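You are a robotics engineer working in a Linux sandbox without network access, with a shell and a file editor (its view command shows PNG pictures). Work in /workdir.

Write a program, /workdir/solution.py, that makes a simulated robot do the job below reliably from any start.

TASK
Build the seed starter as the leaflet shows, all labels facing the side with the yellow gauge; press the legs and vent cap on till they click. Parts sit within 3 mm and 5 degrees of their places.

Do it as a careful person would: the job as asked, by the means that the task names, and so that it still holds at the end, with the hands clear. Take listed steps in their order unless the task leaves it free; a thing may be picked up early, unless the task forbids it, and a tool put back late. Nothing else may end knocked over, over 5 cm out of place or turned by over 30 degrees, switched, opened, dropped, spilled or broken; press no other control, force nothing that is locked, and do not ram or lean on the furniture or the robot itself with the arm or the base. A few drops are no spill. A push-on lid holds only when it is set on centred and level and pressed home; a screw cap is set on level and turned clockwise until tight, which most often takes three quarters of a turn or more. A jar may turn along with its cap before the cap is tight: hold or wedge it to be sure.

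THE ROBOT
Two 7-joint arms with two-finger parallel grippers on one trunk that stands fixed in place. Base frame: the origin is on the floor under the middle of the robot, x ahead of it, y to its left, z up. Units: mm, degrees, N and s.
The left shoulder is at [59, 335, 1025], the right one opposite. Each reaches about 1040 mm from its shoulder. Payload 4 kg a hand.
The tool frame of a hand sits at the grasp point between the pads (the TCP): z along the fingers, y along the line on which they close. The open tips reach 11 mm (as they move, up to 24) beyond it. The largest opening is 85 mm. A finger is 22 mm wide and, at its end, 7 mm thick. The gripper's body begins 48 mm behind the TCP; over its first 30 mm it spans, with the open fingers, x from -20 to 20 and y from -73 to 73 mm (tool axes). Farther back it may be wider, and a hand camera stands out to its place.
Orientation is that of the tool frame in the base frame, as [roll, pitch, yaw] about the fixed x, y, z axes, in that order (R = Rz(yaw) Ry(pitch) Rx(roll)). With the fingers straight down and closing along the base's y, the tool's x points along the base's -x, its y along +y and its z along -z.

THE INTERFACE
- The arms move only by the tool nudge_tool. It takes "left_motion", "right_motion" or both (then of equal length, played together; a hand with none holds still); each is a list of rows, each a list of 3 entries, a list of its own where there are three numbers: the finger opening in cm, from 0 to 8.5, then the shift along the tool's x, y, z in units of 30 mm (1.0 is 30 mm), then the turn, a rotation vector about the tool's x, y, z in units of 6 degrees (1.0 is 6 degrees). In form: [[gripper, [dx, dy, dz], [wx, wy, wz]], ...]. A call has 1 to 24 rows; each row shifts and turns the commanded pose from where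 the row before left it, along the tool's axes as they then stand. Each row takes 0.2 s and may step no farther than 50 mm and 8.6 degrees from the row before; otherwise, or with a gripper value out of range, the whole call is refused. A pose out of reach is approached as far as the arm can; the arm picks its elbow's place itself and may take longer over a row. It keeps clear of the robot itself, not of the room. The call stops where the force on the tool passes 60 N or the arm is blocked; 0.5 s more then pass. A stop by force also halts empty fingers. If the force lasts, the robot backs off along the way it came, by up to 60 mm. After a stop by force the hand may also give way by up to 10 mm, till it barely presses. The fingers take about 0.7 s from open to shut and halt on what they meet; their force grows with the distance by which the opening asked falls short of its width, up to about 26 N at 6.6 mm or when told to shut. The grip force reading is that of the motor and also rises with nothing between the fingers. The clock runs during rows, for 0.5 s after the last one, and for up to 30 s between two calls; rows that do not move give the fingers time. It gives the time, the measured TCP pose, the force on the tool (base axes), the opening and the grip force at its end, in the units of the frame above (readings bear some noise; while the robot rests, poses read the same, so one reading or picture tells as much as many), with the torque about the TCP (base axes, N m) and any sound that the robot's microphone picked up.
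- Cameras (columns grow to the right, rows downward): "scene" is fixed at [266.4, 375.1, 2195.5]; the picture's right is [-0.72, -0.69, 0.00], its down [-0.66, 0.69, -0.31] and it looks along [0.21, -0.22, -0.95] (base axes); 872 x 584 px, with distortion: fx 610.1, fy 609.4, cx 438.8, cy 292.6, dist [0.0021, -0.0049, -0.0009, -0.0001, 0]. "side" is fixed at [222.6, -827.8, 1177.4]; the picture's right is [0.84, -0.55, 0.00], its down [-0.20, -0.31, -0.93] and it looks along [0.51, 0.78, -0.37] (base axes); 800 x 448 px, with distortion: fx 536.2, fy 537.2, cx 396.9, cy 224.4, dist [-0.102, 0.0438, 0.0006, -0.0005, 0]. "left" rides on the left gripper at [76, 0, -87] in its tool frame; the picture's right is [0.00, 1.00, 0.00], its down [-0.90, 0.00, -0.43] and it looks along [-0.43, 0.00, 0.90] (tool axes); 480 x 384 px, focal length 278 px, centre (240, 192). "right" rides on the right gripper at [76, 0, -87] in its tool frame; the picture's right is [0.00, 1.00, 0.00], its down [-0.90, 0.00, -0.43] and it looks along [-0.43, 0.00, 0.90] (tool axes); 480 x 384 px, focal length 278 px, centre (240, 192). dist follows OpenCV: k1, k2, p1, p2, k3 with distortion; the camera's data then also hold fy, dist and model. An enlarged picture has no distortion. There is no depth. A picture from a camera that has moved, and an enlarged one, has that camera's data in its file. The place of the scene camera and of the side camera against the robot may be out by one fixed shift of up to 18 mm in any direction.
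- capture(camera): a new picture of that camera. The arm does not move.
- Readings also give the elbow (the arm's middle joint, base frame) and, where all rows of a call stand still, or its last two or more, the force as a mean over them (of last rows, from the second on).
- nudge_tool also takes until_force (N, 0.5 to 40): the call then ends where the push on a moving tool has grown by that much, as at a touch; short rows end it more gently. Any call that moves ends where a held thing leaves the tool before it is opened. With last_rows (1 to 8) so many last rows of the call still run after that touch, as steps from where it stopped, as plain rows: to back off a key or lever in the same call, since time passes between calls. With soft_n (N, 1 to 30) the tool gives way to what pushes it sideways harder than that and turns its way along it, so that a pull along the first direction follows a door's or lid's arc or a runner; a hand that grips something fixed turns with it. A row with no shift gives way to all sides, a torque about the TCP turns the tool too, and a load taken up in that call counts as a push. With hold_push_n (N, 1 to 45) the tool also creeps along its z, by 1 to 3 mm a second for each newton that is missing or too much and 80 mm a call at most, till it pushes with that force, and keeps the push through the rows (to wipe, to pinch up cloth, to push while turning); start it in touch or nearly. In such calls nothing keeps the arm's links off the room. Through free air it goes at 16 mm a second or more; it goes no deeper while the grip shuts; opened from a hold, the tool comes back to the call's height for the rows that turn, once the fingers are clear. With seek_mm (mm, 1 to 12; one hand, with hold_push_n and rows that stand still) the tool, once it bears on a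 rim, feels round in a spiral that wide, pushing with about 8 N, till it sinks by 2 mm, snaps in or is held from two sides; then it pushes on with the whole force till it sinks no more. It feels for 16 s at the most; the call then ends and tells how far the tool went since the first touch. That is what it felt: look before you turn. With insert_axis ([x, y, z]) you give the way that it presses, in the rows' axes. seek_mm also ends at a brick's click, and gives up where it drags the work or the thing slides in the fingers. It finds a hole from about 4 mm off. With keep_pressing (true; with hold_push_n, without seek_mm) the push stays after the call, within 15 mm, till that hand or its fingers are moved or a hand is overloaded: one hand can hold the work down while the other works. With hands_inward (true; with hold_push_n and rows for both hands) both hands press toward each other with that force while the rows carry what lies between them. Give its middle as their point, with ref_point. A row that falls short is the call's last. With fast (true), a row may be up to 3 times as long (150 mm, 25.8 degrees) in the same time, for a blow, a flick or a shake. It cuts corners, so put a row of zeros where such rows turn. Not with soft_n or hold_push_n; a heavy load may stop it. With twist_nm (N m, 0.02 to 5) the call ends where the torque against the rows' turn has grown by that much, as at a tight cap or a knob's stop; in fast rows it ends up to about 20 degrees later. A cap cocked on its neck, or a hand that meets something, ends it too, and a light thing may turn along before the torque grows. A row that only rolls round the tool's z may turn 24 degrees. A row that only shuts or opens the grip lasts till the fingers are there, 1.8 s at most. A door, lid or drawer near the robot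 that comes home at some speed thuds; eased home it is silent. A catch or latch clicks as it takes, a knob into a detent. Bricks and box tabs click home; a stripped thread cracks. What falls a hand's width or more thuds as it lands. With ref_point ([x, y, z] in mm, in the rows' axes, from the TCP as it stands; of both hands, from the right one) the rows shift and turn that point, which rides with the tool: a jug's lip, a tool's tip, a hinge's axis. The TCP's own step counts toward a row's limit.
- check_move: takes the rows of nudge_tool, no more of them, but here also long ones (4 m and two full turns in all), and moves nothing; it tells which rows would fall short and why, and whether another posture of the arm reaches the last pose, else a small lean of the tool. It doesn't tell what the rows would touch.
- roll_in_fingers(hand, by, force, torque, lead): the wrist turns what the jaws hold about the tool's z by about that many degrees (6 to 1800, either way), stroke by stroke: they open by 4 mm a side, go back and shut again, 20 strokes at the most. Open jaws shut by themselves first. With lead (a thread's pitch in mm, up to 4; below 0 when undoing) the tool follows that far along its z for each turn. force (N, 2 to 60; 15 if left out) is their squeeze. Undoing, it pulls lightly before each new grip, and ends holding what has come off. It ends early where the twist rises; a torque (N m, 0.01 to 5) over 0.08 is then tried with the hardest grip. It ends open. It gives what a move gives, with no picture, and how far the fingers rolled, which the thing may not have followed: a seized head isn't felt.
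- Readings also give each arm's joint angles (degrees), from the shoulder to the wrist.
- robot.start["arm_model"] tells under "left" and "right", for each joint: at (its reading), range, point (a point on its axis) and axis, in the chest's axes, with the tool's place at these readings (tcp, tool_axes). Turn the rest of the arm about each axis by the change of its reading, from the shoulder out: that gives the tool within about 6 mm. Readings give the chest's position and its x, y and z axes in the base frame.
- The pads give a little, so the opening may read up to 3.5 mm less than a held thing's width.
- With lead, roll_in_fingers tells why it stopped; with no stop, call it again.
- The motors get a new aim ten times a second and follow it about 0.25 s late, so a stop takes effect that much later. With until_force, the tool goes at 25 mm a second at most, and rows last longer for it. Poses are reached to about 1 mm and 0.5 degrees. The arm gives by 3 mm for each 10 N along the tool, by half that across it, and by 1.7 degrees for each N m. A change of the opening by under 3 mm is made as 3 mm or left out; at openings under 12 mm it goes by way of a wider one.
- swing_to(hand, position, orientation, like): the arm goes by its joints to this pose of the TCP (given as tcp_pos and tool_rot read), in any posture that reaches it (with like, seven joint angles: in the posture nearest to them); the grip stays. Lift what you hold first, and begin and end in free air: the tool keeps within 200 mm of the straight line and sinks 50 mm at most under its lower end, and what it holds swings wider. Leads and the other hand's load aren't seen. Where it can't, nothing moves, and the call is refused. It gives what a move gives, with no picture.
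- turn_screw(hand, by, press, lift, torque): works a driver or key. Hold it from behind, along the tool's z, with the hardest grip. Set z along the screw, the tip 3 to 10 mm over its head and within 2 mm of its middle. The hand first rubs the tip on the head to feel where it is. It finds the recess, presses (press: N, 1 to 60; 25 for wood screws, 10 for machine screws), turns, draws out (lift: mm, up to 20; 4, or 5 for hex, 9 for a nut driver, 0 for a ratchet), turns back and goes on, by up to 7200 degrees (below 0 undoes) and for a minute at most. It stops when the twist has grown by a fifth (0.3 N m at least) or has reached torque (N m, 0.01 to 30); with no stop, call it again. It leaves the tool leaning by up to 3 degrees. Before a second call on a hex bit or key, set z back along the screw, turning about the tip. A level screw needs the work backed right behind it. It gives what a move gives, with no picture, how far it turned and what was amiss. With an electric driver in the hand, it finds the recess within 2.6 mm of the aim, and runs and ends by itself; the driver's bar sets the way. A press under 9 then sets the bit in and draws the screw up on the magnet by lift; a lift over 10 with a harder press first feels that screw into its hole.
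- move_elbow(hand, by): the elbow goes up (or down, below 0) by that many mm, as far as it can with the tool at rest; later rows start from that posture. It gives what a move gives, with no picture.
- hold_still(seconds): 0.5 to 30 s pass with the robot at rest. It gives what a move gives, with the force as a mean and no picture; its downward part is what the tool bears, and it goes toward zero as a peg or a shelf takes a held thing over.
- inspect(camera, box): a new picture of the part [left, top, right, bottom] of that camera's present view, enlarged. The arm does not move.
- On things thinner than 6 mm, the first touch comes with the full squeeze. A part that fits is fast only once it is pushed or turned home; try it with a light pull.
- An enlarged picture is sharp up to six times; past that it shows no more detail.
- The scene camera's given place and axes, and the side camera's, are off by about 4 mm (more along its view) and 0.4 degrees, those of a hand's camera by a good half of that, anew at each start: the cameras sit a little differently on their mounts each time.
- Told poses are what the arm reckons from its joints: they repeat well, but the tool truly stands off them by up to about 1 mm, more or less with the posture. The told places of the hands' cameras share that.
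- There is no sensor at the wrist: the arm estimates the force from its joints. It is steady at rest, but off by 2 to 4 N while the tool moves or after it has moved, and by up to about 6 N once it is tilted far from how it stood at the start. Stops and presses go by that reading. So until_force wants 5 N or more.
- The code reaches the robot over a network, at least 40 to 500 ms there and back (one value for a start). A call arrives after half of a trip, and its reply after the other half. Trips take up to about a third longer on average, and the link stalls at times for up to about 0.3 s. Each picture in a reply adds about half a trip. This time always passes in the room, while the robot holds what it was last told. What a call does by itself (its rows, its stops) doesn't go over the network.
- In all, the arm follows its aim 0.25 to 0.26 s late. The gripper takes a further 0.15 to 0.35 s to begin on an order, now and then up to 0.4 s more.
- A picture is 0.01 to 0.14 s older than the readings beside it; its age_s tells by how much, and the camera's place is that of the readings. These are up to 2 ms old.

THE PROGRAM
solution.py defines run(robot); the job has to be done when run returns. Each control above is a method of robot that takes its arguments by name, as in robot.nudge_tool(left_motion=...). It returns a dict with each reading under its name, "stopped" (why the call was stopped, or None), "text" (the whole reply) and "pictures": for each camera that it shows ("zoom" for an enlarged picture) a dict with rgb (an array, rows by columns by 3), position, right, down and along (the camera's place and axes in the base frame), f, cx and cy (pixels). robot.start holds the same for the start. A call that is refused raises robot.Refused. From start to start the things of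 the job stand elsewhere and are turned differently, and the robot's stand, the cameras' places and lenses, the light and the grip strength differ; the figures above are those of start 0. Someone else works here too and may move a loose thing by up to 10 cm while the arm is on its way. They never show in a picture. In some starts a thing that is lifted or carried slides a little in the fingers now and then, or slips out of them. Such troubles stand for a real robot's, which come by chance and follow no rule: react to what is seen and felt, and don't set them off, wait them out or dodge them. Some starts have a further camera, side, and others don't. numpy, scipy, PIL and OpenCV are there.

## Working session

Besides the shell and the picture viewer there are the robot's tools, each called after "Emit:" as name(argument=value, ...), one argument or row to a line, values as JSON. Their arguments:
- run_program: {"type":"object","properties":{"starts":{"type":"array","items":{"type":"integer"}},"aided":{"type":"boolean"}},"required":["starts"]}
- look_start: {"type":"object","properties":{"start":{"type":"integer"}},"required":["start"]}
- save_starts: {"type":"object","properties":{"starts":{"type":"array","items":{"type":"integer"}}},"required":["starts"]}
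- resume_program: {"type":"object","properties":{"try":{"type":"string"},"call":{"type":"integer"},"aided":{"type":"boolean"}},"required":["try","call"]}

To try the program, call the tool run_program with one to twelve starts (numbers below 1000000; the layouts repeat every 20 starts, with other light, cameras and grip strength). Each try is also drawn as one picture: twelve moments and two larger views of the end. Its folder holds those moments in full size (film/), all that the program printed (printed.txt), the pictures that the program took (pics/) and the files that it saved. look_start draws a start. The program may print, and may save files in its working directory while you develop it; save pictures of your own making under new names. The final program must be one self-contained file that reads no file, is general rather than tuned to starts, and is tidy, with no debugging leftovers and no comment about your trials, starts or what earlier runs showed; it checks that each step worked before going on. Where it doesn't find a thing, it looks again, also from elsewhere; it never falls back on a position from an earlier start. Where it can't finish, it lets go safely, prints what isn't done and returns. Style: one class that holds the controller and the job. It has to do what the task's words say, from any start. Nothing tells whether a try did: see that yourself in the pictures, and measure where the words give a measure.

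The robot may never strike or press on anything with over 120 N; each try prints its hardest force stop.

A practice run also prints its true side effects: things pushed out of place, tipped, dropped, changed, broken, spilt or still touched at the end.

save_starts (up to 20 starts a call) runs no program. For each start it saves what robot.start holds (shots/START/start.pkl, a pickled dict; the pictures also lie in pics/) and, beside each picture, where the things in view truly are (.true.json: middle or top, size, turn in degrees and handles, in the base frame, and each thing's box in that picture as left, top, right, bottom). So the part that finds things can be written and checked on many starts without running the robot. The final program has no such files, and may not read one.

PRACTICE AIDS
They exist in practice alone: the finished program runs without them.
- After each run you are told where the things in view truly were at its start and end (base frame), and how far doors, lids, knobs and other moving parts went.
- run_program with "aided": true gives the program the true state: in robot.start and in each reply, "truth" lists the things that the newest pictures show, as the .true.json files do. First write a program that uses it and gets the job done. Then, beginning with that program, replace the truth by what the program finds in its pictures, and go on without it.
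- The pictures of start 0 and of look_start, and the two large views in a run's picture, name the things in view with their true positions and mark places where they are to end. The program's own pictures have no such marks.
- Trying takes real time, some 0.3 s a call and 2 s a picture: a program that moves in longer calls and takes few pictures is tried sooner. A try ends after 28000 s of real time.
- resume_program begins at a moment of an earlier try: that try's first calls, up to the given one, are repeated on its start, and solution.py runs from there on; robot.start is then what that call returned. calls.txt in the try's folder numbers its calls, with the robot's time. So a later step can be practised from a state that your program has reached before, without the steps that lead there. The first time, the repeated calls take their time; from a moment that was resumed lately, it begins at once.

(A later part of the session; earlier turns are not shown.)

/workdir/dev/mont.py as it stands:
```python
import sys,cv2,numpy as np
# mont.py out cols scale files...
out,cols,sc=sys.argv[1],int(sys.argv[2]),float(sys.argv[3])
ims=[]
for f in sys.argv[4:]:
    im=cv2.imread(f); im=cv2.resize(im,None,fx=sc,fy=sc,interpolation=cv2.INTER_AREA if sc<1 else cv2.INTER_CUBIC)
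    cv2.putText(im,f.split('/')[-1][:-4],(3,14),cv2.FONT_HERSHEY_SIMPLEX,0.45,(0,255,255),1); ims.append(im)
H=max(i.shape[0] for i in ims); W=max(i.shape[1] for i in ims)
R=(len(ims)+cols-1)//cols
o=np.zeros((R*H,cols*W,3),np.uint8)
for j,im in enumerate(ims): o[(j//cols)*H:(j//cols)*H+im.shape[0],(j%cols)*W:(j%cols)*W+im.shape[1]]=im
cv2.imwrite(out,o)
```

```bash
cd /workdir && cat dev/hook.py dev/mkresume.py dev/build.py dev/sub.py dev/ev.sh dev/env.py dev/t_plan.py
```

```text
# ---- development hook: logging and overlays
import pickle, time as _time
np.set_printoptions(suppress=True, precision=2, linewidth=200)
_LOG = open('log.txt', 'w'); _B = SeedStarterBuilder; _N = Record(calls=0, pics=0, fits=0, depth=0, truth=None, quiet=False)
def log(*a): print('  ' * _N.depth + ' '.join(str(x) for x in a), file=_LOG, flush=True)
def P(T): return '[%.1f %.1f %.1f | yaw %.1f tilt %.1f]' % (*T[:3, 3], azimuth(T[:3, 2]) if 45 < tilt_of(T) < 135 else azimuth(T[:3, 0]), tilt_of(T))
def _s(v):
    if isinstance(v, np.ndarray) and v.shape == (4, 4): return P(v)
    if isinstance(v, Record):
        if hasattr(v, 'grasp'): return 'plan(%s cost %.1f lean %s w %s play %s drop %s%s)' % (v.hand, v.cost, v.grasp.lean, v.grasp.width, v.play, v.drop, ' ASIDE' * v.aside)
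        if hasattr(v, 'kind') and hasattr(v, 'seat'): return v.kind + P(v.seat)
        if hasattr(v, 'kind') and hasattr(v, 'pose'): return v.kind + P(v.pose)
        return 'rec'
    if isinstance(v, (list, tuple)): return '(%s)' % ','.join(_s(x) for x in v) if len(v) < 4 else '<%d>' % len(v)
    if isinstance(v, float): return '%.2f' % v
    return str(v)[:60]
def _wrap(name):
    f = getattr(_B, name, None)
    if not f: return
    def g(self, *a, **k):
        log('>', name, *[_s(x) for x in a], '@%d t=%.0f' % (_N.calls, self.readings['time_s'])); _N.depth += 1
        try: r = f(self, *a, **k)
        finally: _N.depth -= 1
        if r is not None: log('<', name, _s(r))
        return r
    setattr(_B, name, g)
for _n in "find_tray survey read_rack install pick hand_over lower_load press check_seat feel_down check_load recover set_down examine identify tap unload look_round tick_off".split(): _wrap(_n)
class _Count:
    def __init__(s, r): s._r = r; s.start = r.start; s.Refused = r.Refused
    def __getattr__(s, n):
        f = getattr(s._r, n)
        def g(**k):
            _N.calls += 1
            try: r = f(**k)
            except s._r.Refused as e: log('REFUSED', n, e); raise
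            if r.get('stopped') and 'as much as was asked' not in r['stopped']: log('STOP', r['stopped'][:150])
            if r.get('heard'): log('HEARD', r['heard'], '@%d' % _N.calls)
            if r.get('truth') and n in ('capture', 'inspect'): _N.truth = r['truth']
            for l in r['text'].split('\n'):
                if 'reach' in l or 'slid' in l or 'slip' in l: log('NOTE', l[:200])
            return r
        return g
_fit = _B.fit
def _fit2(self, pictures, kind, guess, spread, pivot=None, screens=()):
    pose, score = _fit(self, pictures, kind, guess, spread, pivot, screens)
    pic = pictures[0]
    if pic.camera != 'scene' and not _N.quiet:
        _N.fits += 1; im = np.ascontiguousarray(pic.rgb[:, :, ::-1].clip(0, 255).astype(np.uint8))
        for T, c in ((guess, (255, 0, 255)), (pose, (0, 255, 255))):
            for u in self.project(pic, carried(T, self.outline(pic, kind, T, screens)[0]))[0]: cv2.circle(im, (int(u[0] * 16), int(u[1] * 16)), 12, c, -1, cv2.LINE_AA, 4)
        name = 'f%03d' % _N.fits; cv2.putText(im, '%s %.2f' % (kind, score), (150, 14), 0, .45, (0, 255, 255)); cv2.imwrite(name + '.jpg', im)
        pickle.dump(dict(pic={**vars(pic), 'rgb': pic.rgb.clip(0, 255).round().astype(np.uint8)}, kind=kind, guess=guess, spread=spread, pivot=pivot, screens=list(screens), pose=pose), open(name + '.pkl', 'wb'))
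        pv = upright(carried(guess, (0, 0, SHAPES[kind].height / 2))) if pivot is None else pivot
        d = inverse(pv) @ pose @ inverse(guess) @ pv
        log(name, kind, '%.2f' % score, P(pose), 'd', d[:3, 3].round(1), turn_of(d).round(1))
    return pose, score
_B.fit = _fit2
_init = _B.__init__
def _init2(self, robot): _init(self, _Count(robot))
_B.__init__ = _init2
def dump(b):
    for t in b.things: log('   ', t.kind, P(t.pose), 'mid', middle_of(t).round(1), 'loose' if t.loose else 'fixed', round(getattr(t, 'score', 0), 2))
_req = _B.require
def _req2(ok, what):
    if not ok: log('FAIL', what)
    _req(ok, what)
_B.require = staticmethod(_req2)
_inst = _B.install
def _inst2(self, *a):
    pickle.dump({k: v for k, v in vars(self).items() if k not in ('robot', 'readings', 'lens')}, open('state%d.pkl' % _N.calls, 'wb'))
    try: _inst(self, *a)
    except RuntimeError as e: log('GAVE UP', a[0].kind, e); raise
_B.install = _inst2
_fd = _B.feel_down
def _fd2(self, hand, goal, *a, **k):
    m0 = self.tool(hand); r = _fd(self, hand, goal, *a, **k); m = self.tool(hand)
    log('  miss before', (m0 - goal)[:2, 3], 'after', (m - goal)[:2, 3], 'rot', turn_of(m @ inverse(goal)), 'F', self.force(hand), 'w', self.opening(hand))
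    return r
_B.feel_down = _fd2
_pr = _B.press
def _pr2(self, hand, *a):
    m0 = self.tool(hand); r = _pr(self, hand, *a); m = self.tool(hand)
    log('  pressed', (m - m0)[:3, 3], 'rot', turn_of(m @ inverse(m0)), 'F', self.force(hand), 'w', self.opening(hand)); return r
_B.press = _pr2
_th = _B.take_hold
def _th2(self, hand, *a):
    try: _th(self, hand, *a)
    finally: log('  held w', self.opening(hand), 'F', self.force(hand))
_B.take_hold = _th2
_sv = _B.survey
def _sv2(self, *a):
    r = _sv(self, *a); dump(self); return r
_B.survey = _sv2
_id = _B.identify
def _id2(self, pictures, kind, point):
    pickle.dump(dict(state={k: v for k, v in vars(self).items() if k not in ('robot', 'readings', 'lens')}, kind=kind, point=point,
                     pics=[{**vars(p), 'rgb': p.rgb.clip(0, 255).round().astype(np.uint8)} for p in pictures]), open('id%d.pkl' % _N.calls, 'wb'))
    _N.quiet = True
    try: r = _id(self, pictures, kind, point)
    finally: _N.quiet = False
    ims = []
    for pic in pictures:
        im = np.ascontiguousarray(pic.rgb[:, :, ::-1].clip(0, 255).astype(np.uint8)); ims.append(im)
        if r:
            for u in self.project(pic, carried(r.pose, self.outline(pic, kind, r.pose)[0]))[0]: cv2.circle(im, (int(u[0] * 16), int(u[1] * 16)), 12, (255, 255, 0), -1, cv2.LINE_AA, 4)
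    cv2.imwrite('id%d.jpg' % _N.calls, np.hstack(ims)); log('IDENT', kind, '@%d' % _N.calls, r and (P(r.pose), round(r.score, 2)))
    return r
_B.identify = _id2
_cal = _B.calibrate
def _cal2(self):
    _cal(self); log('CAL table %.2f' % self.table, P(self.tray.pose), [(h, self.camera_error[h][:3, 3].round(1), turn_of(self.camera_error[h]).round(2)) for h in HANDS])
_B.calibrate = _cal2
import traceback
_run = run
def run(robot):
    try: _run(robot)
    except Exception: log(traceback.format_exc()); print(traceback.format_exc()[-300:])
    log('calls', _N.calls)
# mkresume.py try call [extra.py]: solution.py that goes on from the state saved at that call
import sys,base64,pickle,subprocess,zlib
tr,call=sys.argv[1],sys.argv[2]
blob=base64.b64encode(zlib.compress(open(f'/workdir/runs/{tr}/state{call}.pkl','rb').read())).decode()
extra=open(sys.argv[3]).read() if len(sys.argv)>3 else 'def _go(b): b.prepare = lambda: None; b.build()\n'
open('/tmp/res.py','w').write(f'''
import base64, zlib
_STATE = pickle.loads(zlib.decompress(base64.b64decode("{blob}")))
{extra}
def _run(robot):
    b = object.__new__(_B); vars(b).update(_STATE); b.robot = _Count(robot); _N.calls = {call}
    b.readings = b.robot.hold_still(seconds=0.5)
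    for k, v in _DEFAULTS().items():
        if not hasattr(b, k): setattr(b, k, v)
    b.lens = {{hand: b.capture(hand) for hand in HANDS}}
    _go(b)
def _DEFAULTS(): return dict(steps=[])
''')
subprocess.run(['python','/workdir/dev/build.py','/workdir/dev/hook.py','/tmp/res.py'],check=True)
import glob,sys
def text(): return ''.join(open(f).read() for f in sorted(glob.glob('/workdir/src/*.py')))
def load():
    g={'__name__':'sol'}; t=text(); open('/tmp/sol.py','w').write(t); exec(compile(t,'/tmp/sol.py','exec'),g); return g
if __name__=='__main__':
    t=text()
    for f in sys.argv[1:]: t+='\n\n'+open(f).read()
    compile(t,'solution.py','exec'); open('/workdir/solution.py','w').write(t)
def sub(f,a,b,n=1):
    f='/workdir/'+f; t=open(f).read(); assert t.count(a)>=1,(f,a); open(f,'w').write(t.replace(a,b) if n==0 else t.replace(a,b,n))
def swap(f,name,new):
    """replace a method or function by name"""
    import re
    f='/workdir/'+f; t=open(f).read()
    m=re.search(r'^( *)(@staticmethod\n *)?def %s\(.*?(?=^\1(def |@|# ---)|^(?=\S)(?<=\n\n)|\Z)'%name,t,re.S|re.M); assert m,name
    tail=re.search(r'\n*\Z',m.group(0)).group(0)
    open(f,'w').write(t[:m.start()]+(new.strip('\n')+tail if new.strip() else '')+t[m.end():])
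#!/bin/bash
# ev.sh RUNNO : events of all starts of a batch
for d in /workdir/runs/$1_*; do echo "== $(basename $d) clicks $(grep -c HEARD.*snap $d/log.txt) $(grep -o 'CAL table [0-9.]*' $d/log.txt)"; grep -E "FAIL|HEARD|STOP|GAVE|REFUSED|Trace|NOTE|IDENT|> tap|ASIDE|> unload" $d/log.txt | grep -v "snap\|> pick" | sed 's/^ *//' | cut -c1-${2:-130}; done
import sys,time,json,pickle,glob,os; sys.path.insert(0,'/workdir/dev'); import build
G=build.load(); globals().update({k:v for k,v in G.items() if k!='__name__'})
np.set_printoptions(suppress=True,precision=2,linewidth=200)
def builder(s=0): return SeedStarterBuilder(Record(start=pickle.load(open(f'/workdir/shots/{s%20}/start.pkl','rb'))))
def loadfit(f):
    d=pickle.load(open(f,'rb')); p=Record(**d['pic']); p.rgb=p.rgb.astype(np.float32); d['pic']=p; return Record(**d)
def P(T): return '[%.1f %.1f %.1f | yaw %.1f tilt %.1f]' % (*T[:3, 3], azimuth(T[:3, 2]) if 45 < tilt_of(T) < 135 else azimuth(T[:3, 0]), tilt_of(T))
def back(pic,uv,z):
    r=pic.pose[:3,:3]@np.r_[(np.array(uv,float)-pic.centre)/pic.focal,1]; o=pic.pose[:3,3]; return o+r*(z-o[2])/r[2]
def overlay(b,pic,kind,poses,screens=(),sc=1):
    im=np.ascontiguousarray(pic.rgb[:,:,::-1].clip(0,255).astype(np.uint8)); im=cv2.resize(im,None,fx=sc,fy=sc,interpolation=cv2.INTER_CUBIC)
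    for T,c in zip(poses,((0,255,255),(255,0,255),(0,255,0))):
        for u in b.project(pic,carried(T,b.outline(pic,kind,T,screens)[0]))[0]:
            u=(u+.5)*sc-.5; cv2.circle(im,(int(u[0]*16),int(u[1]*16)),12,c,-1,cv2.LINE_AA,4)
    return im
import sys; sys.path.insert(0,'dev')
from env import *
def S(p): return 'NONE' if not p else '%s%.1f/%d%s%s%s%s'%(p.hand[0].upper(),p.cost,p.grasp.lean,'' if p.play==16 else 'p%d'%p.play,'D' if p.drop else '','w%d'%p.grasp.width,'A' if p.aside else '')
def scene(s):
    b=builder(s); b.things=[part(t.kind,t.pose,t.loose,slot=getattr(t,'slot',None)) for t in pickle.load(open(f'data/s{s}/things.pkl','rb'))]; b.tray=b.things[0]; b.steps=b.leaflet()
    b.shunned=[part("tray", raised(deck.pose, -13)) for deck in b.loose("deck")]
    return b
if __name__=='__main__':
  for s in map(int,sys.argv[1:]):
    t0=time.time(); b=scene(s); o=[]
    for st in b.steps:
        if not b.loose(st.kind): o.append(st.kind[:3]+':?'); st.thing=part(st.kind,st.seat,False); b.things.append(st.thing); continue
        for _ in range(3):
            p,t=b.route(b.loose(st.kind),st.seat)
            if not p or p.aside or p.cost>4: o.append(st.kind[:3]+':'+S(p))
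            if not p or not p.aside: break
            t.pose=p.seat
        t=t or b.loose(st.kind)[0]; t.pose=st.seat; t.loose=False; t.slot=None; st.thing=t
    print(s,b.tray.pose[:2,3].round(),' '.join(x for x in o if '?' not in x),'t%.0f'%(time.time()-t0),flush=True)
```

```bash
cd /workdir && for s in 28 31 35 38 23; do echo "=== $s"; grep -n -E "FAIL|REFUSED|NOTE|STOP" runs/016_start$s/log.txt | sed 's/  */ /g' | cut -c1-210 | head -30; done
```

```text
=== 28
172: FAIL gripping the leg
187: FAIL gripping the leg
328: STOP stopped in row 8 (left hand): the held thing left the tool; the commanded pose is now the measured one
329: FAIL carrying the pot
335: FAIL keeping hold of the pot
345: NOTE left hand out of reach, approached as far as the arm can: row 24 (row 24: joint 6, 7 at its end (1 is at the shoulder); short by 3.0 mm and 5.0 degrees)
346: NOTE left hand out of reach, approached as far as the arm can: row 1 (row 1: joint 6, 7 at its end (1 is at the shoulder); short by 4.0 mm and 6.0 degrees)
347: NOTE left hand out of reach, approached as far as the arm can: row 3 (row 3: joint 6, 7 at its end (1 is at the shoulder); short by 2.0 mm and 3.0 degrees)
348: NOTE left hand out of reach, approached as far as the arm can: row 3 (row 3: joint 6, 7 at its end (1 is at the shoulder); short by 2.0 mm and 3.0 degrees)
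349: FAIL reaching the pot
=== 31
162: FAIL gripping the leg
286: FAIL gripping the pot
=== 35
69: FAIL gripping the leg
73: FAIL finding room
78: NOTE left hand out of reach, approached as far as the arm can: row 22 (row 22: joint 6 at its end (1 is at the shoulder); short by 3.0 mm and 3.0 degrees)
79: NOTE left hand out of reach, approached as far as the arm can: row 2 (row 2: joint 6 at its end (1 is at the shoulder); short by 2.0 mm and 6.0 degrees)
80: NOTE left hand out of reach, approached as far as the arm can: row 6 (row 6: joint 6 at its end (1 is at the shoulder); short by 2.0 mm and 4.0 degrees)
113: FAIL gripping the leg
117: FAIL finding room
122: NOTE left hand out of reach, approached as far as the arm can: row 23 (row 23: joint 6 at its end (1 is at the shoulder); short by 4.0 mm and 3.0 degrees)
123: NOTE left hand out of reach, approached as far as the arm can: row 2 (row 2: joint 6 at its end (1 is at the shoulder); short by 2.0 mm and 3.0 degrees)
201: NOTE right hand out of reach, approached as far as the arm can: row 20 (row 20: joint 6 at its end (1 is at the shoulder); short by 8.0 mm and 1.0 degrees)
271: FAIL bringing the leg down
293: FAIL gripping the leg
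=== 38
185: REFUSED swing_to it found no way there; nothing moved
219: FAIL getting the fingers round the deck
236: NOTE right hand out of reach, approached as far as the arm can: row 17 (row 17: joint 7 at its end (1 is at the shoulder); short by 3.0 mm and 0.0 degrees)
237: NOTE right hand out of reach, approached as far as the arm can: row 1 (row 1: joint 7 at its end (1 is at the shoulder); short by 12.0 mm and 0.0 degrees)
238: NOTE right hand out of reach, approached as far as the arm can: row 1 (row 1: joint 7 at its end (1 is at the shoulder); short by 12.0 mm and 0.0 degrees)
239: FAIL carrying the deck
242: FAIL finding room
246: NOTE right hand out of reach, approached as far as the arm can: row 3 (row 3: joint 7 at its end (1 is at the shoulder); short by 28.0 mm and 1.0 degrees)
247: NOTE right hand out of reach, approached as far as the arm can: row 2 (row 2: joint 7 at its end (1 is at the shoulder); short by 20.0 mm and 1.0 degrees)
248: NOTE right hand out of reach, approached as far as the arm can: row 1 (row 1: joint 7 at its end (1 is at the shoulder); short by 9.0 mm and 1.0 degrees)
250: NOTE right hand out of reach, approached as far as the arm can: row 2 (row 2: joint 7 at its end (1 is at the shoulder); short by 11.0 mm and 1.0 degrees)
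251: NOTE right hand out of reach, approached as far as the arm can: row 2 (row 2: joint 7 at its end (1 is at the shoulder); short by 8.0 mm and 3.0 degrees)
252: NOTE right hand out of reach, approached as far as the arm can: row 2 (row 2: joint 7 at its end (1 is at the shoulder); short by 8.0 mm and 3.0 degrees)
=== 23
312: NOTE left hand out of reach, approached as far as the arm can: row 17 (row 17: joint 7 at its end (1 is at the shoulder); short by 5.0 mm and 4.0 degrees)
313: NOTE left hand out of reach, approached as far as the arm can: row 2 (row 2: joint 7 at its end (1 is at the shoulder); short by 6.0 mm and 5.0 degrees)
314: NOTE left hand out of reach, approached as far as the arm can: row 2 (row 2: joint 7 at its end (1 is at the shoulder); short by 6.0 mm and 5.0 degrees)
315: FAIL reaching the pot
```

```bash
cd /workdir && sed -n '50,135p' runs/016_start35/log.txt | grep -v "^ *\(tray\|peg\|pot\|deck\|dome\|rack\|block\|cap\) \[" | sed 's/^ \+/ /' | cut -c1-190
```

```text
 f025 yellow label 0.95 [645.7 -298.5 746.4 | yaw -0.5 tilt 1.3] d [ 0.5 -0.  -0. ] [ 0.1  1.3 -0.4]
 f026 red label 0.93 [646.5 -261.0 746.4 | yaw -0.2 tilt 0.6] d [ 0.7 -0.4 -0. ] [-0.1  0.5 -0.1]
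 f027 blue label 0.93 [646.9 -222.9 746.4 | yaw -0.1 tilt 0.5] d [ 1.1 -0.3 -0. ] [0.  0.5 0. ]
 f028 red label 0.95 [646.3 -184.9 746.4 | yaw -0.1 tilt 0.8] d [ 0.6 -0.3 -0. ] [-0.1  0.8  0. ]
 f029 yellow label 0.94 [645.6 -147.3 746.4 | yaw 0.3 tilt 1.5] d [ 0.2 -0.5 -0. ] [-0.2  1.5  0.4]
> install leg[765.1 -31.4 744.4 | yaw -0.0 tilt 0.0] @46 t=100
 > pick leg[535.9 2.1 748.4 | yaw 61.2 tilt 89.9] plan(left cost 0.8 lean 0 w 16 play 16 drop 0.0) [765.1 -31.4 744.4 | yaw -0.0 tilt 0.0] @46 t=100
 f030 cap 1.00 [549.4 -78.0 740.6 | yaw -0.3 tilt 0.1] d [-0.9 -0.4 -0. ] [-0.  -0.  -0.2]
 f031 leg 0.97 [535.4 1.9 748.6 | yaw 61.1 tilt 90.0] d [-0.4 -0.3  0.2] [-0.   0.  -0.1]
 > feel_down left [538.8 8.0 766.3 | yaw -118.9 tilt 180.0] 4 [ 0. -0.  1.] @55 t=121
 < feel_down -0.25
 miss before [-0.36 -0.2 ] after [ 0.44 -0.3 ] rot [-0.07 -0.07 -0.06] F [ 0.1  0.2 -0.1] w 31.6
 held w 15.9 F [ 0.  -0.1  0.1]
 < pick plan(left cost 0.8 lean 0 w 16 play 16 drop 0.0)
 > hand_over left plan(right cost 0.2 lean 20 w 16 play 16 drop 0) @58 t=125
 > check_load left @61 t=137
 f032 leg 0.23 [639.9 61.5 890.9 | yaw -90.1 tilt 34.6] d [0.1 0.1 0.6] [ 0.   0.5 -0.3]
 f033 leg 0.15 [640.0 64.2 892.6 | yaw -90.1 tilt 24.7] d [ 0.6 -0.   5. ] [ 0.  10.4 -0.1]
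 f034 leg 0.56 [639.7 56.4 895.1 | yaw -89.5 tilt 8.1] d [-5.   0.1  1.9] [ 0.  27.2  2. ]
 FAIL gripping the leg
 held w 40.0 F [ 0.9  0.3 -1.1]
 > recover @68 t=154
 > unload left @70 t=160
 FAIL finding room
 > feel_down left [640.0 71.0 776.3 | yaw -90.0 tilt 125.1] 3 @70 t=160
 < feel_down 12.95
 miss before [0. 0.] after [ 0.3 -1.3] rot [ 0.7  -0.06  0.18] F [ 2.1 -0.5  1.8] w 15.9
 > look_round [640.51  51.35 760.42] 200 1 @75 t=174
 NOTE left hand out of reach, approached as far as the arm can: row 22 (row 22: joint 6 at its end (1 is at the shoulder); short by 3.0 mm and 3.0 degrees)
 NOTE left hand out of reach, approached as far as the arm can: row 2 (row 2: joint 6 at its end (1 is at the shoulder); short by 2.0 mm and 6.0 degrees)
 NOTE left hand out of reach, approached as far as the arm can: row 6 (row 6: joint 6 at its end (1 is at the shoulder); short by 2.0 mm and 4.0 degrees)
 < look_round (rec)
 > examine leg [641.98  37.78 743.3 ] @83 t=192
 > look_round [641.98  37.78 743.3 ] 66.23 3 @83 t=192
 < look_round (rec,rec,rec)
 > identify (rec,rec,rec) leg [641.98  37.78 743.3 ] @90 t=205
 < identify leg[641.2 58.3 752.5 | yaw -89.1 tilt 90.5]
 IDENT leg @90 ('[641.2 58.3 752.5 | yaw -89.1 tilt 90.5]', 1.0)
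 > pick leg[641.2 58.3 752.5 | yaw -89.1 tilt 90.5] plan(left cost 6.6 lean 0 w 50 play 16 drop 0 ASIDE) [765.1 -31.4 744.4 | yaw -0.0 tilt 0.0] @90 t=205
 > feel_down left [641.6 33.1 766.5 | yaw 0.9 tilt 179.5] 4 [ 0.   -0.01  1.  ] @94 t=218
 < feel_down -0.60
 miss before [ 0.08 -0.23] after [-0.22 -0.33] rot [-0.31 -0.   -0.33] F [ 0.1  1.1 -0.4] w 66.1
 held w 49.6 F [ 0.1  1.  -0.3]
 < pick plan(left cost 6.6 lean 0 w 50 play 16 drop 0 ASIDE)
 > set_down left [712.7 142.2 752.4 | yaw -120.0 tilt 90.0] @97 t=224
 > lower_load left leg[712.7 142.2 752.4 | yaw -120.0 tilt 90.0] [0.0 0.0 0.0 | yaw 0.0 tilt 0.0] @97 t=224
 > check_load left @98 t=226
 f035 leg 1.00 [713.3 141.7 778.0 | yaw -120.2 tilt 89.8] d [ 0.3 -0.3 -0. ] [-0.2 -0.1 -0.3]
 > feel_down left [699.9 121.0 761.5 | yaw -29.7 tilt 179.8] 1.20 @100 t=228
 < feel_down 4.77
 miss before [-0.04 -0.46] after [-0.24  0.24] rot [0.12 0.03 0.19] F [0.2 1.4 0.4] w 49.6
 > pick leg[712.7 142.2 752.4 | yaw -120.0 tilt 90.0] plan(left cost 1.9 lean 0 w 16 play 16 drop 0.0) [765.1 -31.4 744.4 | yaw -0.0 tilt 0.0] @103 t=234
 f036 leg 1.00 [713.3 142.7 752.6 | yaw -119.8 tilt 90.1] d [0.7 0.5 0.2] [ 0.1 -0.   0.2]
 > feel_down left [709.8 136.6 770.4 | yaw 60.2 tilt 179.9] 4 [-0.  0.  1.] @109 t=245
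 < feel_down -0.60
 miss before [-0.13 -0.05] after [-0.23  0.05] rot [-0.03  0.13 -0.2 ] F [-0.3  1.   0.2] w 32.5
 held w 15.9 F [0.  1.4 0.3]
 < pick plan(left cost 1.7 lean 0 w 16 play 16 drop 0.0)
 > hand_over left plan(right cost 0.2 lean 20 w 16 play 16 drop 0) @112 t=250
 > check_load left @113 t=254
 f037 leg 0.23 [640.1 60.0 891.0 | yaw 113.5 tilt 34.5] d [-0.1  0.   0.6] [ 0.   0.3 -0.3]
 f038 leg 0.29 [640.0 62.9 890.1 | yaw 111.4 tilt 23.4] d [2.7 0.  3.7] [ 0.  11.4  0.3]
 f039 leg 0.57 [640.4 57.3 895.7 | yaw 110.1 tilt 17.4] d [-4.8  0.   3.1] [ 0.  17.6 -2.5]
 FAIL gripping the leg
 held w 40.0 F [ 0.6  0.  -2. ]
 > recover @120 t=270
 > unload left @122 t=276
 FAIL finding room
 > feel_down left [640.3 70.7 776.7 | yaw -89.9 tilt 124.9] 3 @122 t=276
 < feel_down 12.60
 miss before [0. 0.] after [ 0.8 -0.7] rot [0.8  0.06 0.32] F [-0.2 -0.1  3.2] w 15.9
 > look_round [639.82  48.86 760.42] 200 1 @126 t=290
 NOTE left hand out of reach, approached as far as the arm can: row 23 (row 23: joint 6 at its end (1 is at the shoulder); short by 4.0 mm and 3.0 degrees)
 NOTE left hand out of reach, approached as far as the arm can: row 2 (row 2: joint 6 at its end (1 is at the shoulder); short by 2.0 mm and 3.0 degrees)
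 < look_round (rec)
 > examine leg [642.4   31.15 743.3 ] @132 t=305
 > look_round [642.4   31.15 743.3 ] 66.23 3 @132 t=305
 < look_round (rec,rec,rec)
 > identify (rec,rec,rec) leg [642.4   31.15 743.3 ] @139 t=318
 < identify leg[640.9 58.1 752.8 | yaw -86.6 tilt 91.4]
 IDENT leg @139 ('[640.9 58.1 752.8 | yaw -86.6 tilt 91.4]', 1.0)
 > pick leg[640.9 58.1 752.8 | yaw -86.6 tilt 91.4] plan(left cost 6.7 lean 0 w 50 play 16 drop 0 ASIDE) [765.1 -31.4 744.4 | yaw -0.0 tilt 0.0] @139 t=318
 > feel_down left [642.4 32.8 766.3 | yaw 3.4 tilt 178.6] 4 [ 0.   -0.02  1.  ] @142 t=330
 < feel_down 0.25
 miss before [ 0.29 -0.91] after [0.59 0.29] rot [ 0.01 -0.1  -0.24] F [0.3 1.7 0.2] w 66.4
 held w 49.9 F [0.3 1.7 0.2]
```

```bash
cd /workdir && sed -n '160,200p' runs/016_start28/log.txt | sed 's/^ \+/ /' | cut -c1-190; echo; sed -n '152,175p;276,296p' runs/016_start31/log.txt | sed 's/^ \+/ /' | cut -c1-190
```

```text
 < press True
 pressed [-0.1  0.  -1.1] rot [ 0.2 -0.4 -0. ] F [-0.1 -1.8  2.3] w 15.7
 > check_seat right leg[515.4 -31.8 743.5 | yaw -0.2 tilt 0.2] leg[515.0 -31.6 744.3 | yaw -0.2 tilt 0.0] @167 t=388
 f055 leg 0.86 [516.1 -31.7 745.8 | yaw -0.3 tilt 0.1] d [0.5 0.4 1.5] [ 0.1  0.  -0.1]
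 f056 leg 0.86 [516.1 -31.7 745.9 | yaw -0.5 tilt 0.1] d [0.5 0.4 1.7] [ 0.1  0.  -0.2]
 > tick_off leg[516.1 -31.7 745.8 | yaw -0.3 tilt 0.1] leg[515.0 -31.6 744.3 | yaw -0.2 tilt 0.0] @169 t=389
> install leg[515.8 172.4 744.3 | yaw -0.2 tilt 0.0] @169 t=389
 > pick leg[524.2 -296.0 748.3 | yaw 55.9 tilt 90.0] plan(right cost 9.6 lean -30 w 8 play 16 drop 0 ASIDE) [515.8 172.4 744.3 | yaw -0.2 tilt 0.0] @169 t=389
 f057 leg 0.98 [524.9 -298.2 748.6 | yaw 55.9 tilt 90.1] d [ 0.7 -2.1  0.3] [-0.1  0.1  0. ]
 > feel_down right [558.3 -248.8 768.5 | yaw 55.9 tilt 149.9] 4 [ 0. -0.  1.] @174 t=416
 < feel_down 0.40
 miss before [-1.12  0.02] after [ 0.68 -0.98] rot [-0.27  0.08  0.1 ] F [-0.9 -0.5  1.6] w 24.1
 FAIL gripping the leg
 held w 24.1 F [-1.7 -0.2  0. ]
 > recover @177 t=421
 > look_round [ 538.89 -277.46  760.27] 200 1 @178 t=423
 < look_round (rec)
 > examine leg [ 536.7  -277.82  740.15] @181 t=431
 > look_round [ 536.7  -277.82  740.15] 66.23 3 @181 t=431
 < look_round (rec,rec,rec)
 > identify (rec,rec,rec) leg [ 536.7  -277.82  740.15] @188 t=445
 < identify leg[521.6 -299.5 749.1 | yaw 54.3 tilt 90.7]
 IDENT leg @188 ('[521.6 -299.5 749.1 | yaw 54.3 tilt 90.7]', 0.99)
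 > pick leg[521.6 -299.5 749.1 | yaw 54.3 tilt 90.7] plan(right cost 9.6 lean -30 w 8 play 16 drop 0 ASIDE) [515.8 172.4 744.3 | yaw -0.2 tilt 0.0] @188 t=445
 > feel_down right [556.5 -250.9 768.3 | yaw 54.3 tilt 149.3] 4 [ 0. -0.  1.] @191 t=462
 < feel_down 0.09
 miss before [-0.15 -0.55] after [-0.75  0.45] rot [-0.31  0.01  0.1 ] F [-0.5  0.1  2.2] w 24.4
 FAIL gripping the leg
 held w 24.1 F [-0.1  0.8  1.3]
 > recover @194 t=466
 > survey @195 t=468
 < survey <4>
 tray [565.4 70.2 740.3 | yaw -0.2 tilt 0.0] mid [565.4  70.2 755.3] fixed 1.0
 peg [615.2 -32.2 740.3 | yaw -0.2 tilt 0.0] mid [615.2 -32.2 746.8] fixed 1.0
 peg [615.4 172.6 740.3 | yaw -0.2 tilt 0.0] mid [615.4 172.6 746.8] fixed 1.0
 peg [515.6 -32.1 740.3 | yaw -0.2 tilt 0.0] mid [515.6 -32.1 746.8] fixed 1.0
 peg [515.8 172.4 740.3 | yaw -0.2 tilt 0.0] mid [515.8 172.4 746.8] fixed 1.0
 deck [720.3 -327.4 748.2 | yaw 14.1 tilt 9.9] mid [ 721.5 -327.2  754.6] loose 0.9
 dome [616.1 496.4 739.3 | yaw 163.7 tilt 0.5] mid [616.5 496.6 793.8] loose 0.72
 block [412.7 -229.7 741.5 | yaw -0.1 tilt 0.2] mid [ 412.7 -229.7  748.7] loose 0.95
 rack [495.3 -242.3 740.3 | yaw -0.3 tilt 0.0] mid [ 495.3 -242.3  755.3] loose 0.77

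 > check_seat right leg[564.9 -30.6 743.1 | yaw -0.4 tilt 0.3] leg[564.6 -30.4 745.0 | yaw -0.1 tilt 0.0] @176 t=385
 f054 leg 0.86 [565.7 -30.3 746.1 | yaw -0.0 tilt 0.3] d [0.9 0.8 1.1] [0.3 0.1 0.1]
 f055 leg 0.86 [565.7 -30.3 746.2 | yaw 0.2 tilt 0.3] d [0.9 0.8 1.2] [0.3 0.1 0.3]
 > tick_off leg[565.7 -30.3 746.1 | yaw -0.0 tilt 0.3] leg[564.6 -30.4 745.0 | yaw -0.1 tilt 0.0] @178 t=387
> install leg[564.9 173.6 745.0 | yaw -0.1 tilt 0.0] @178 t=387
 > pick leg[506.3 -156.7 749.0 | yaw -109.3 tilt 90.0] plan(left cost 9.4 lean 20 w 50 play 16 drop 0 ASIDE) [564.9 173.6 745.0 | yaw -0.1 tilt 0.0] @178 t=387
 f056 leg 1.00 [506.9 -159.5 749.4 | yaw -109.5 tilt 90.1] d [ 0.5 -2.8  0.4] [ 0.  -0.  -0.2]
 > feel_down left [501.2 -184.6 766.0 | yaw -8.5 tilt 160.0] 4 [-0. -0.  1.] @187 t=429
 < feel_down -0.04
 miss before [-0.39 -0.08] after [ 0.01 -0.08] rot [-0.21  0.24  0.31] F [0.6 1.2 1.2] w 66.4
 FAIL gripping the leg
 held w 66.9 F [0.5 1.2 1.3]
 > recover @190 t=434
 > look_round [ 498.53 -183.05  761.  ] 200 1 @191 t=436
 < look_round (rec)
 > examine leg [ 494.58 -192.39  740.87] @193 t=441
 > look_round [ 494.58 -192.39  740.87] 66.23 3 @193 t=441
 < look_round (rec,rec,rec)
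 > identify (rec,rec,rec) leg [ 494.58 -192.39  740.87] @200 t=456
 < identify leg[506.8 -166.7 749.6 | yaw -114.8 tilt 91.4]
 IDENT leg @200 ('[506.8 -166.7 749.6 | yaw -114.8 tilt 91.4]', 1.0)
 > pick leg[506.8 -166.7 749.6 | yaw -114.8 tilt 91.4] plan(left cost 11.9 lean 10 w 50 play 16 drop 0 ASIDE) [564.9 173.6 745.0 | yaw -0.1 tilt 0.0] @200 t=456
 > feel_down left [494.7 -189.7 764.8 | yaw -3.0 tilt 169.4] 4 [-0.   -0.02  1.  ] @203 t=475
 < feel_down -0.48
 miss before [-0.4  -0.77] after [-0.2   0.13] rot [-0.07  0.07 -0.05] F [ 0.1 -0.4  1.1] w 49.6
 > check_seat left pot[652.9 130.5 745.3 | yaw -0.6 tilt 0.2] pot[650.9 131.4 745.0 | yaw -0.1 tilt 0.0] @314 t=684
 f091 pot 0.99 [653.3 130.7 745.7 | yaw -0.5 tilt 0.0] d [0.  0.3 0.7] [ 0.  0. -0.]
 > tick_off pot[653.3 130.7 745.7 | yaw -0.5 tilt 0.0] pot[650.9 131.4 745.0 | yaw -0.1 tilt 0.0] @317 t=687
> install pot[650.8 71.4 745.0 | yaw -0.1 tilt 0.0] @317 t=687
 > pick pot[473.6 267.6 740.4 | yaw 172.9 tilt 0.2] plan(left cost 1.0 lean 0 w 50 play 16 drop 0) [652.7 70.5 745.0 | yaw -0.5 tilt 0.0] @317 t=687
 f092 pot 0.88 [474.5 267.9 739.5 | yaw 173.2 tilt 0.2] d [ 0.9  0.2 -0.9] [0.  0.  0.3]
 > feel_down left [474.3 267.8 808.7 | yaw -96.8 tilt 179.8] 4 [-0.  0.  1.] @322 t=697
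 < feel_down -0.03
 miss before [-0.22  0.43] after [0.28 0.53] rot [-0.1   0.06 -0.36] F [ 0.6  0.1 -0.1] w 66.4
 FAIL gripping the pot
 held w 66.1 F [ 0.7 -0.1 -0.6]
 > recover @325 t=703
 > look_round [474.43 267.83 761.  ] 200 1 @326 t=704
 < look_round (rec)
 > examine pot [444.21 194.44 740.88] @328 t=708
 > look_round [444.21 194.44 740.88] 84.62 3 @328 t=708
 < look_round (rec,rec,rec)
 > identify (rec,rec,rec) pot [444.21 194.44 740.88] @335 t=719
 < identify pot[449.3 200.8 740.3 | yaw 173.7 tilt 0.8]
 IDENT pot @335 ('[449.3 200.8 740.3 | yaw 173.7 tilt 0.8]', 0.93)
```

```bash
cd /workdir && python dev/mont.py /tmp/m.png 3 1 runs/016_start35/f032.jpg runs/016_start35/f034.jpg runs/016_start35/f031.jpg runs/016_start28/f057.jpg runs/016_start31/f056.jpg runs/016_start31/f092.jpg && sed -n '174,178p' runs/016_start28/calls.txt | cut -c1-400; sed -n '187,191p' runs/016_start31/calls.txt | cut -c1-400
```

```text
174 416.4 s nudge_tool
175 418.4 s nudge_tool
176 419.7 s nudge_tool
177 421.1 s nudge_tool
178 423.0 s nudge_tool
187 429.1 s nudge_tool
188 431.1 s nudge_tool
189 432.8 s nudge_tool
190 434.1 s nudge_tool
191 436.1 s nudge_tool
```

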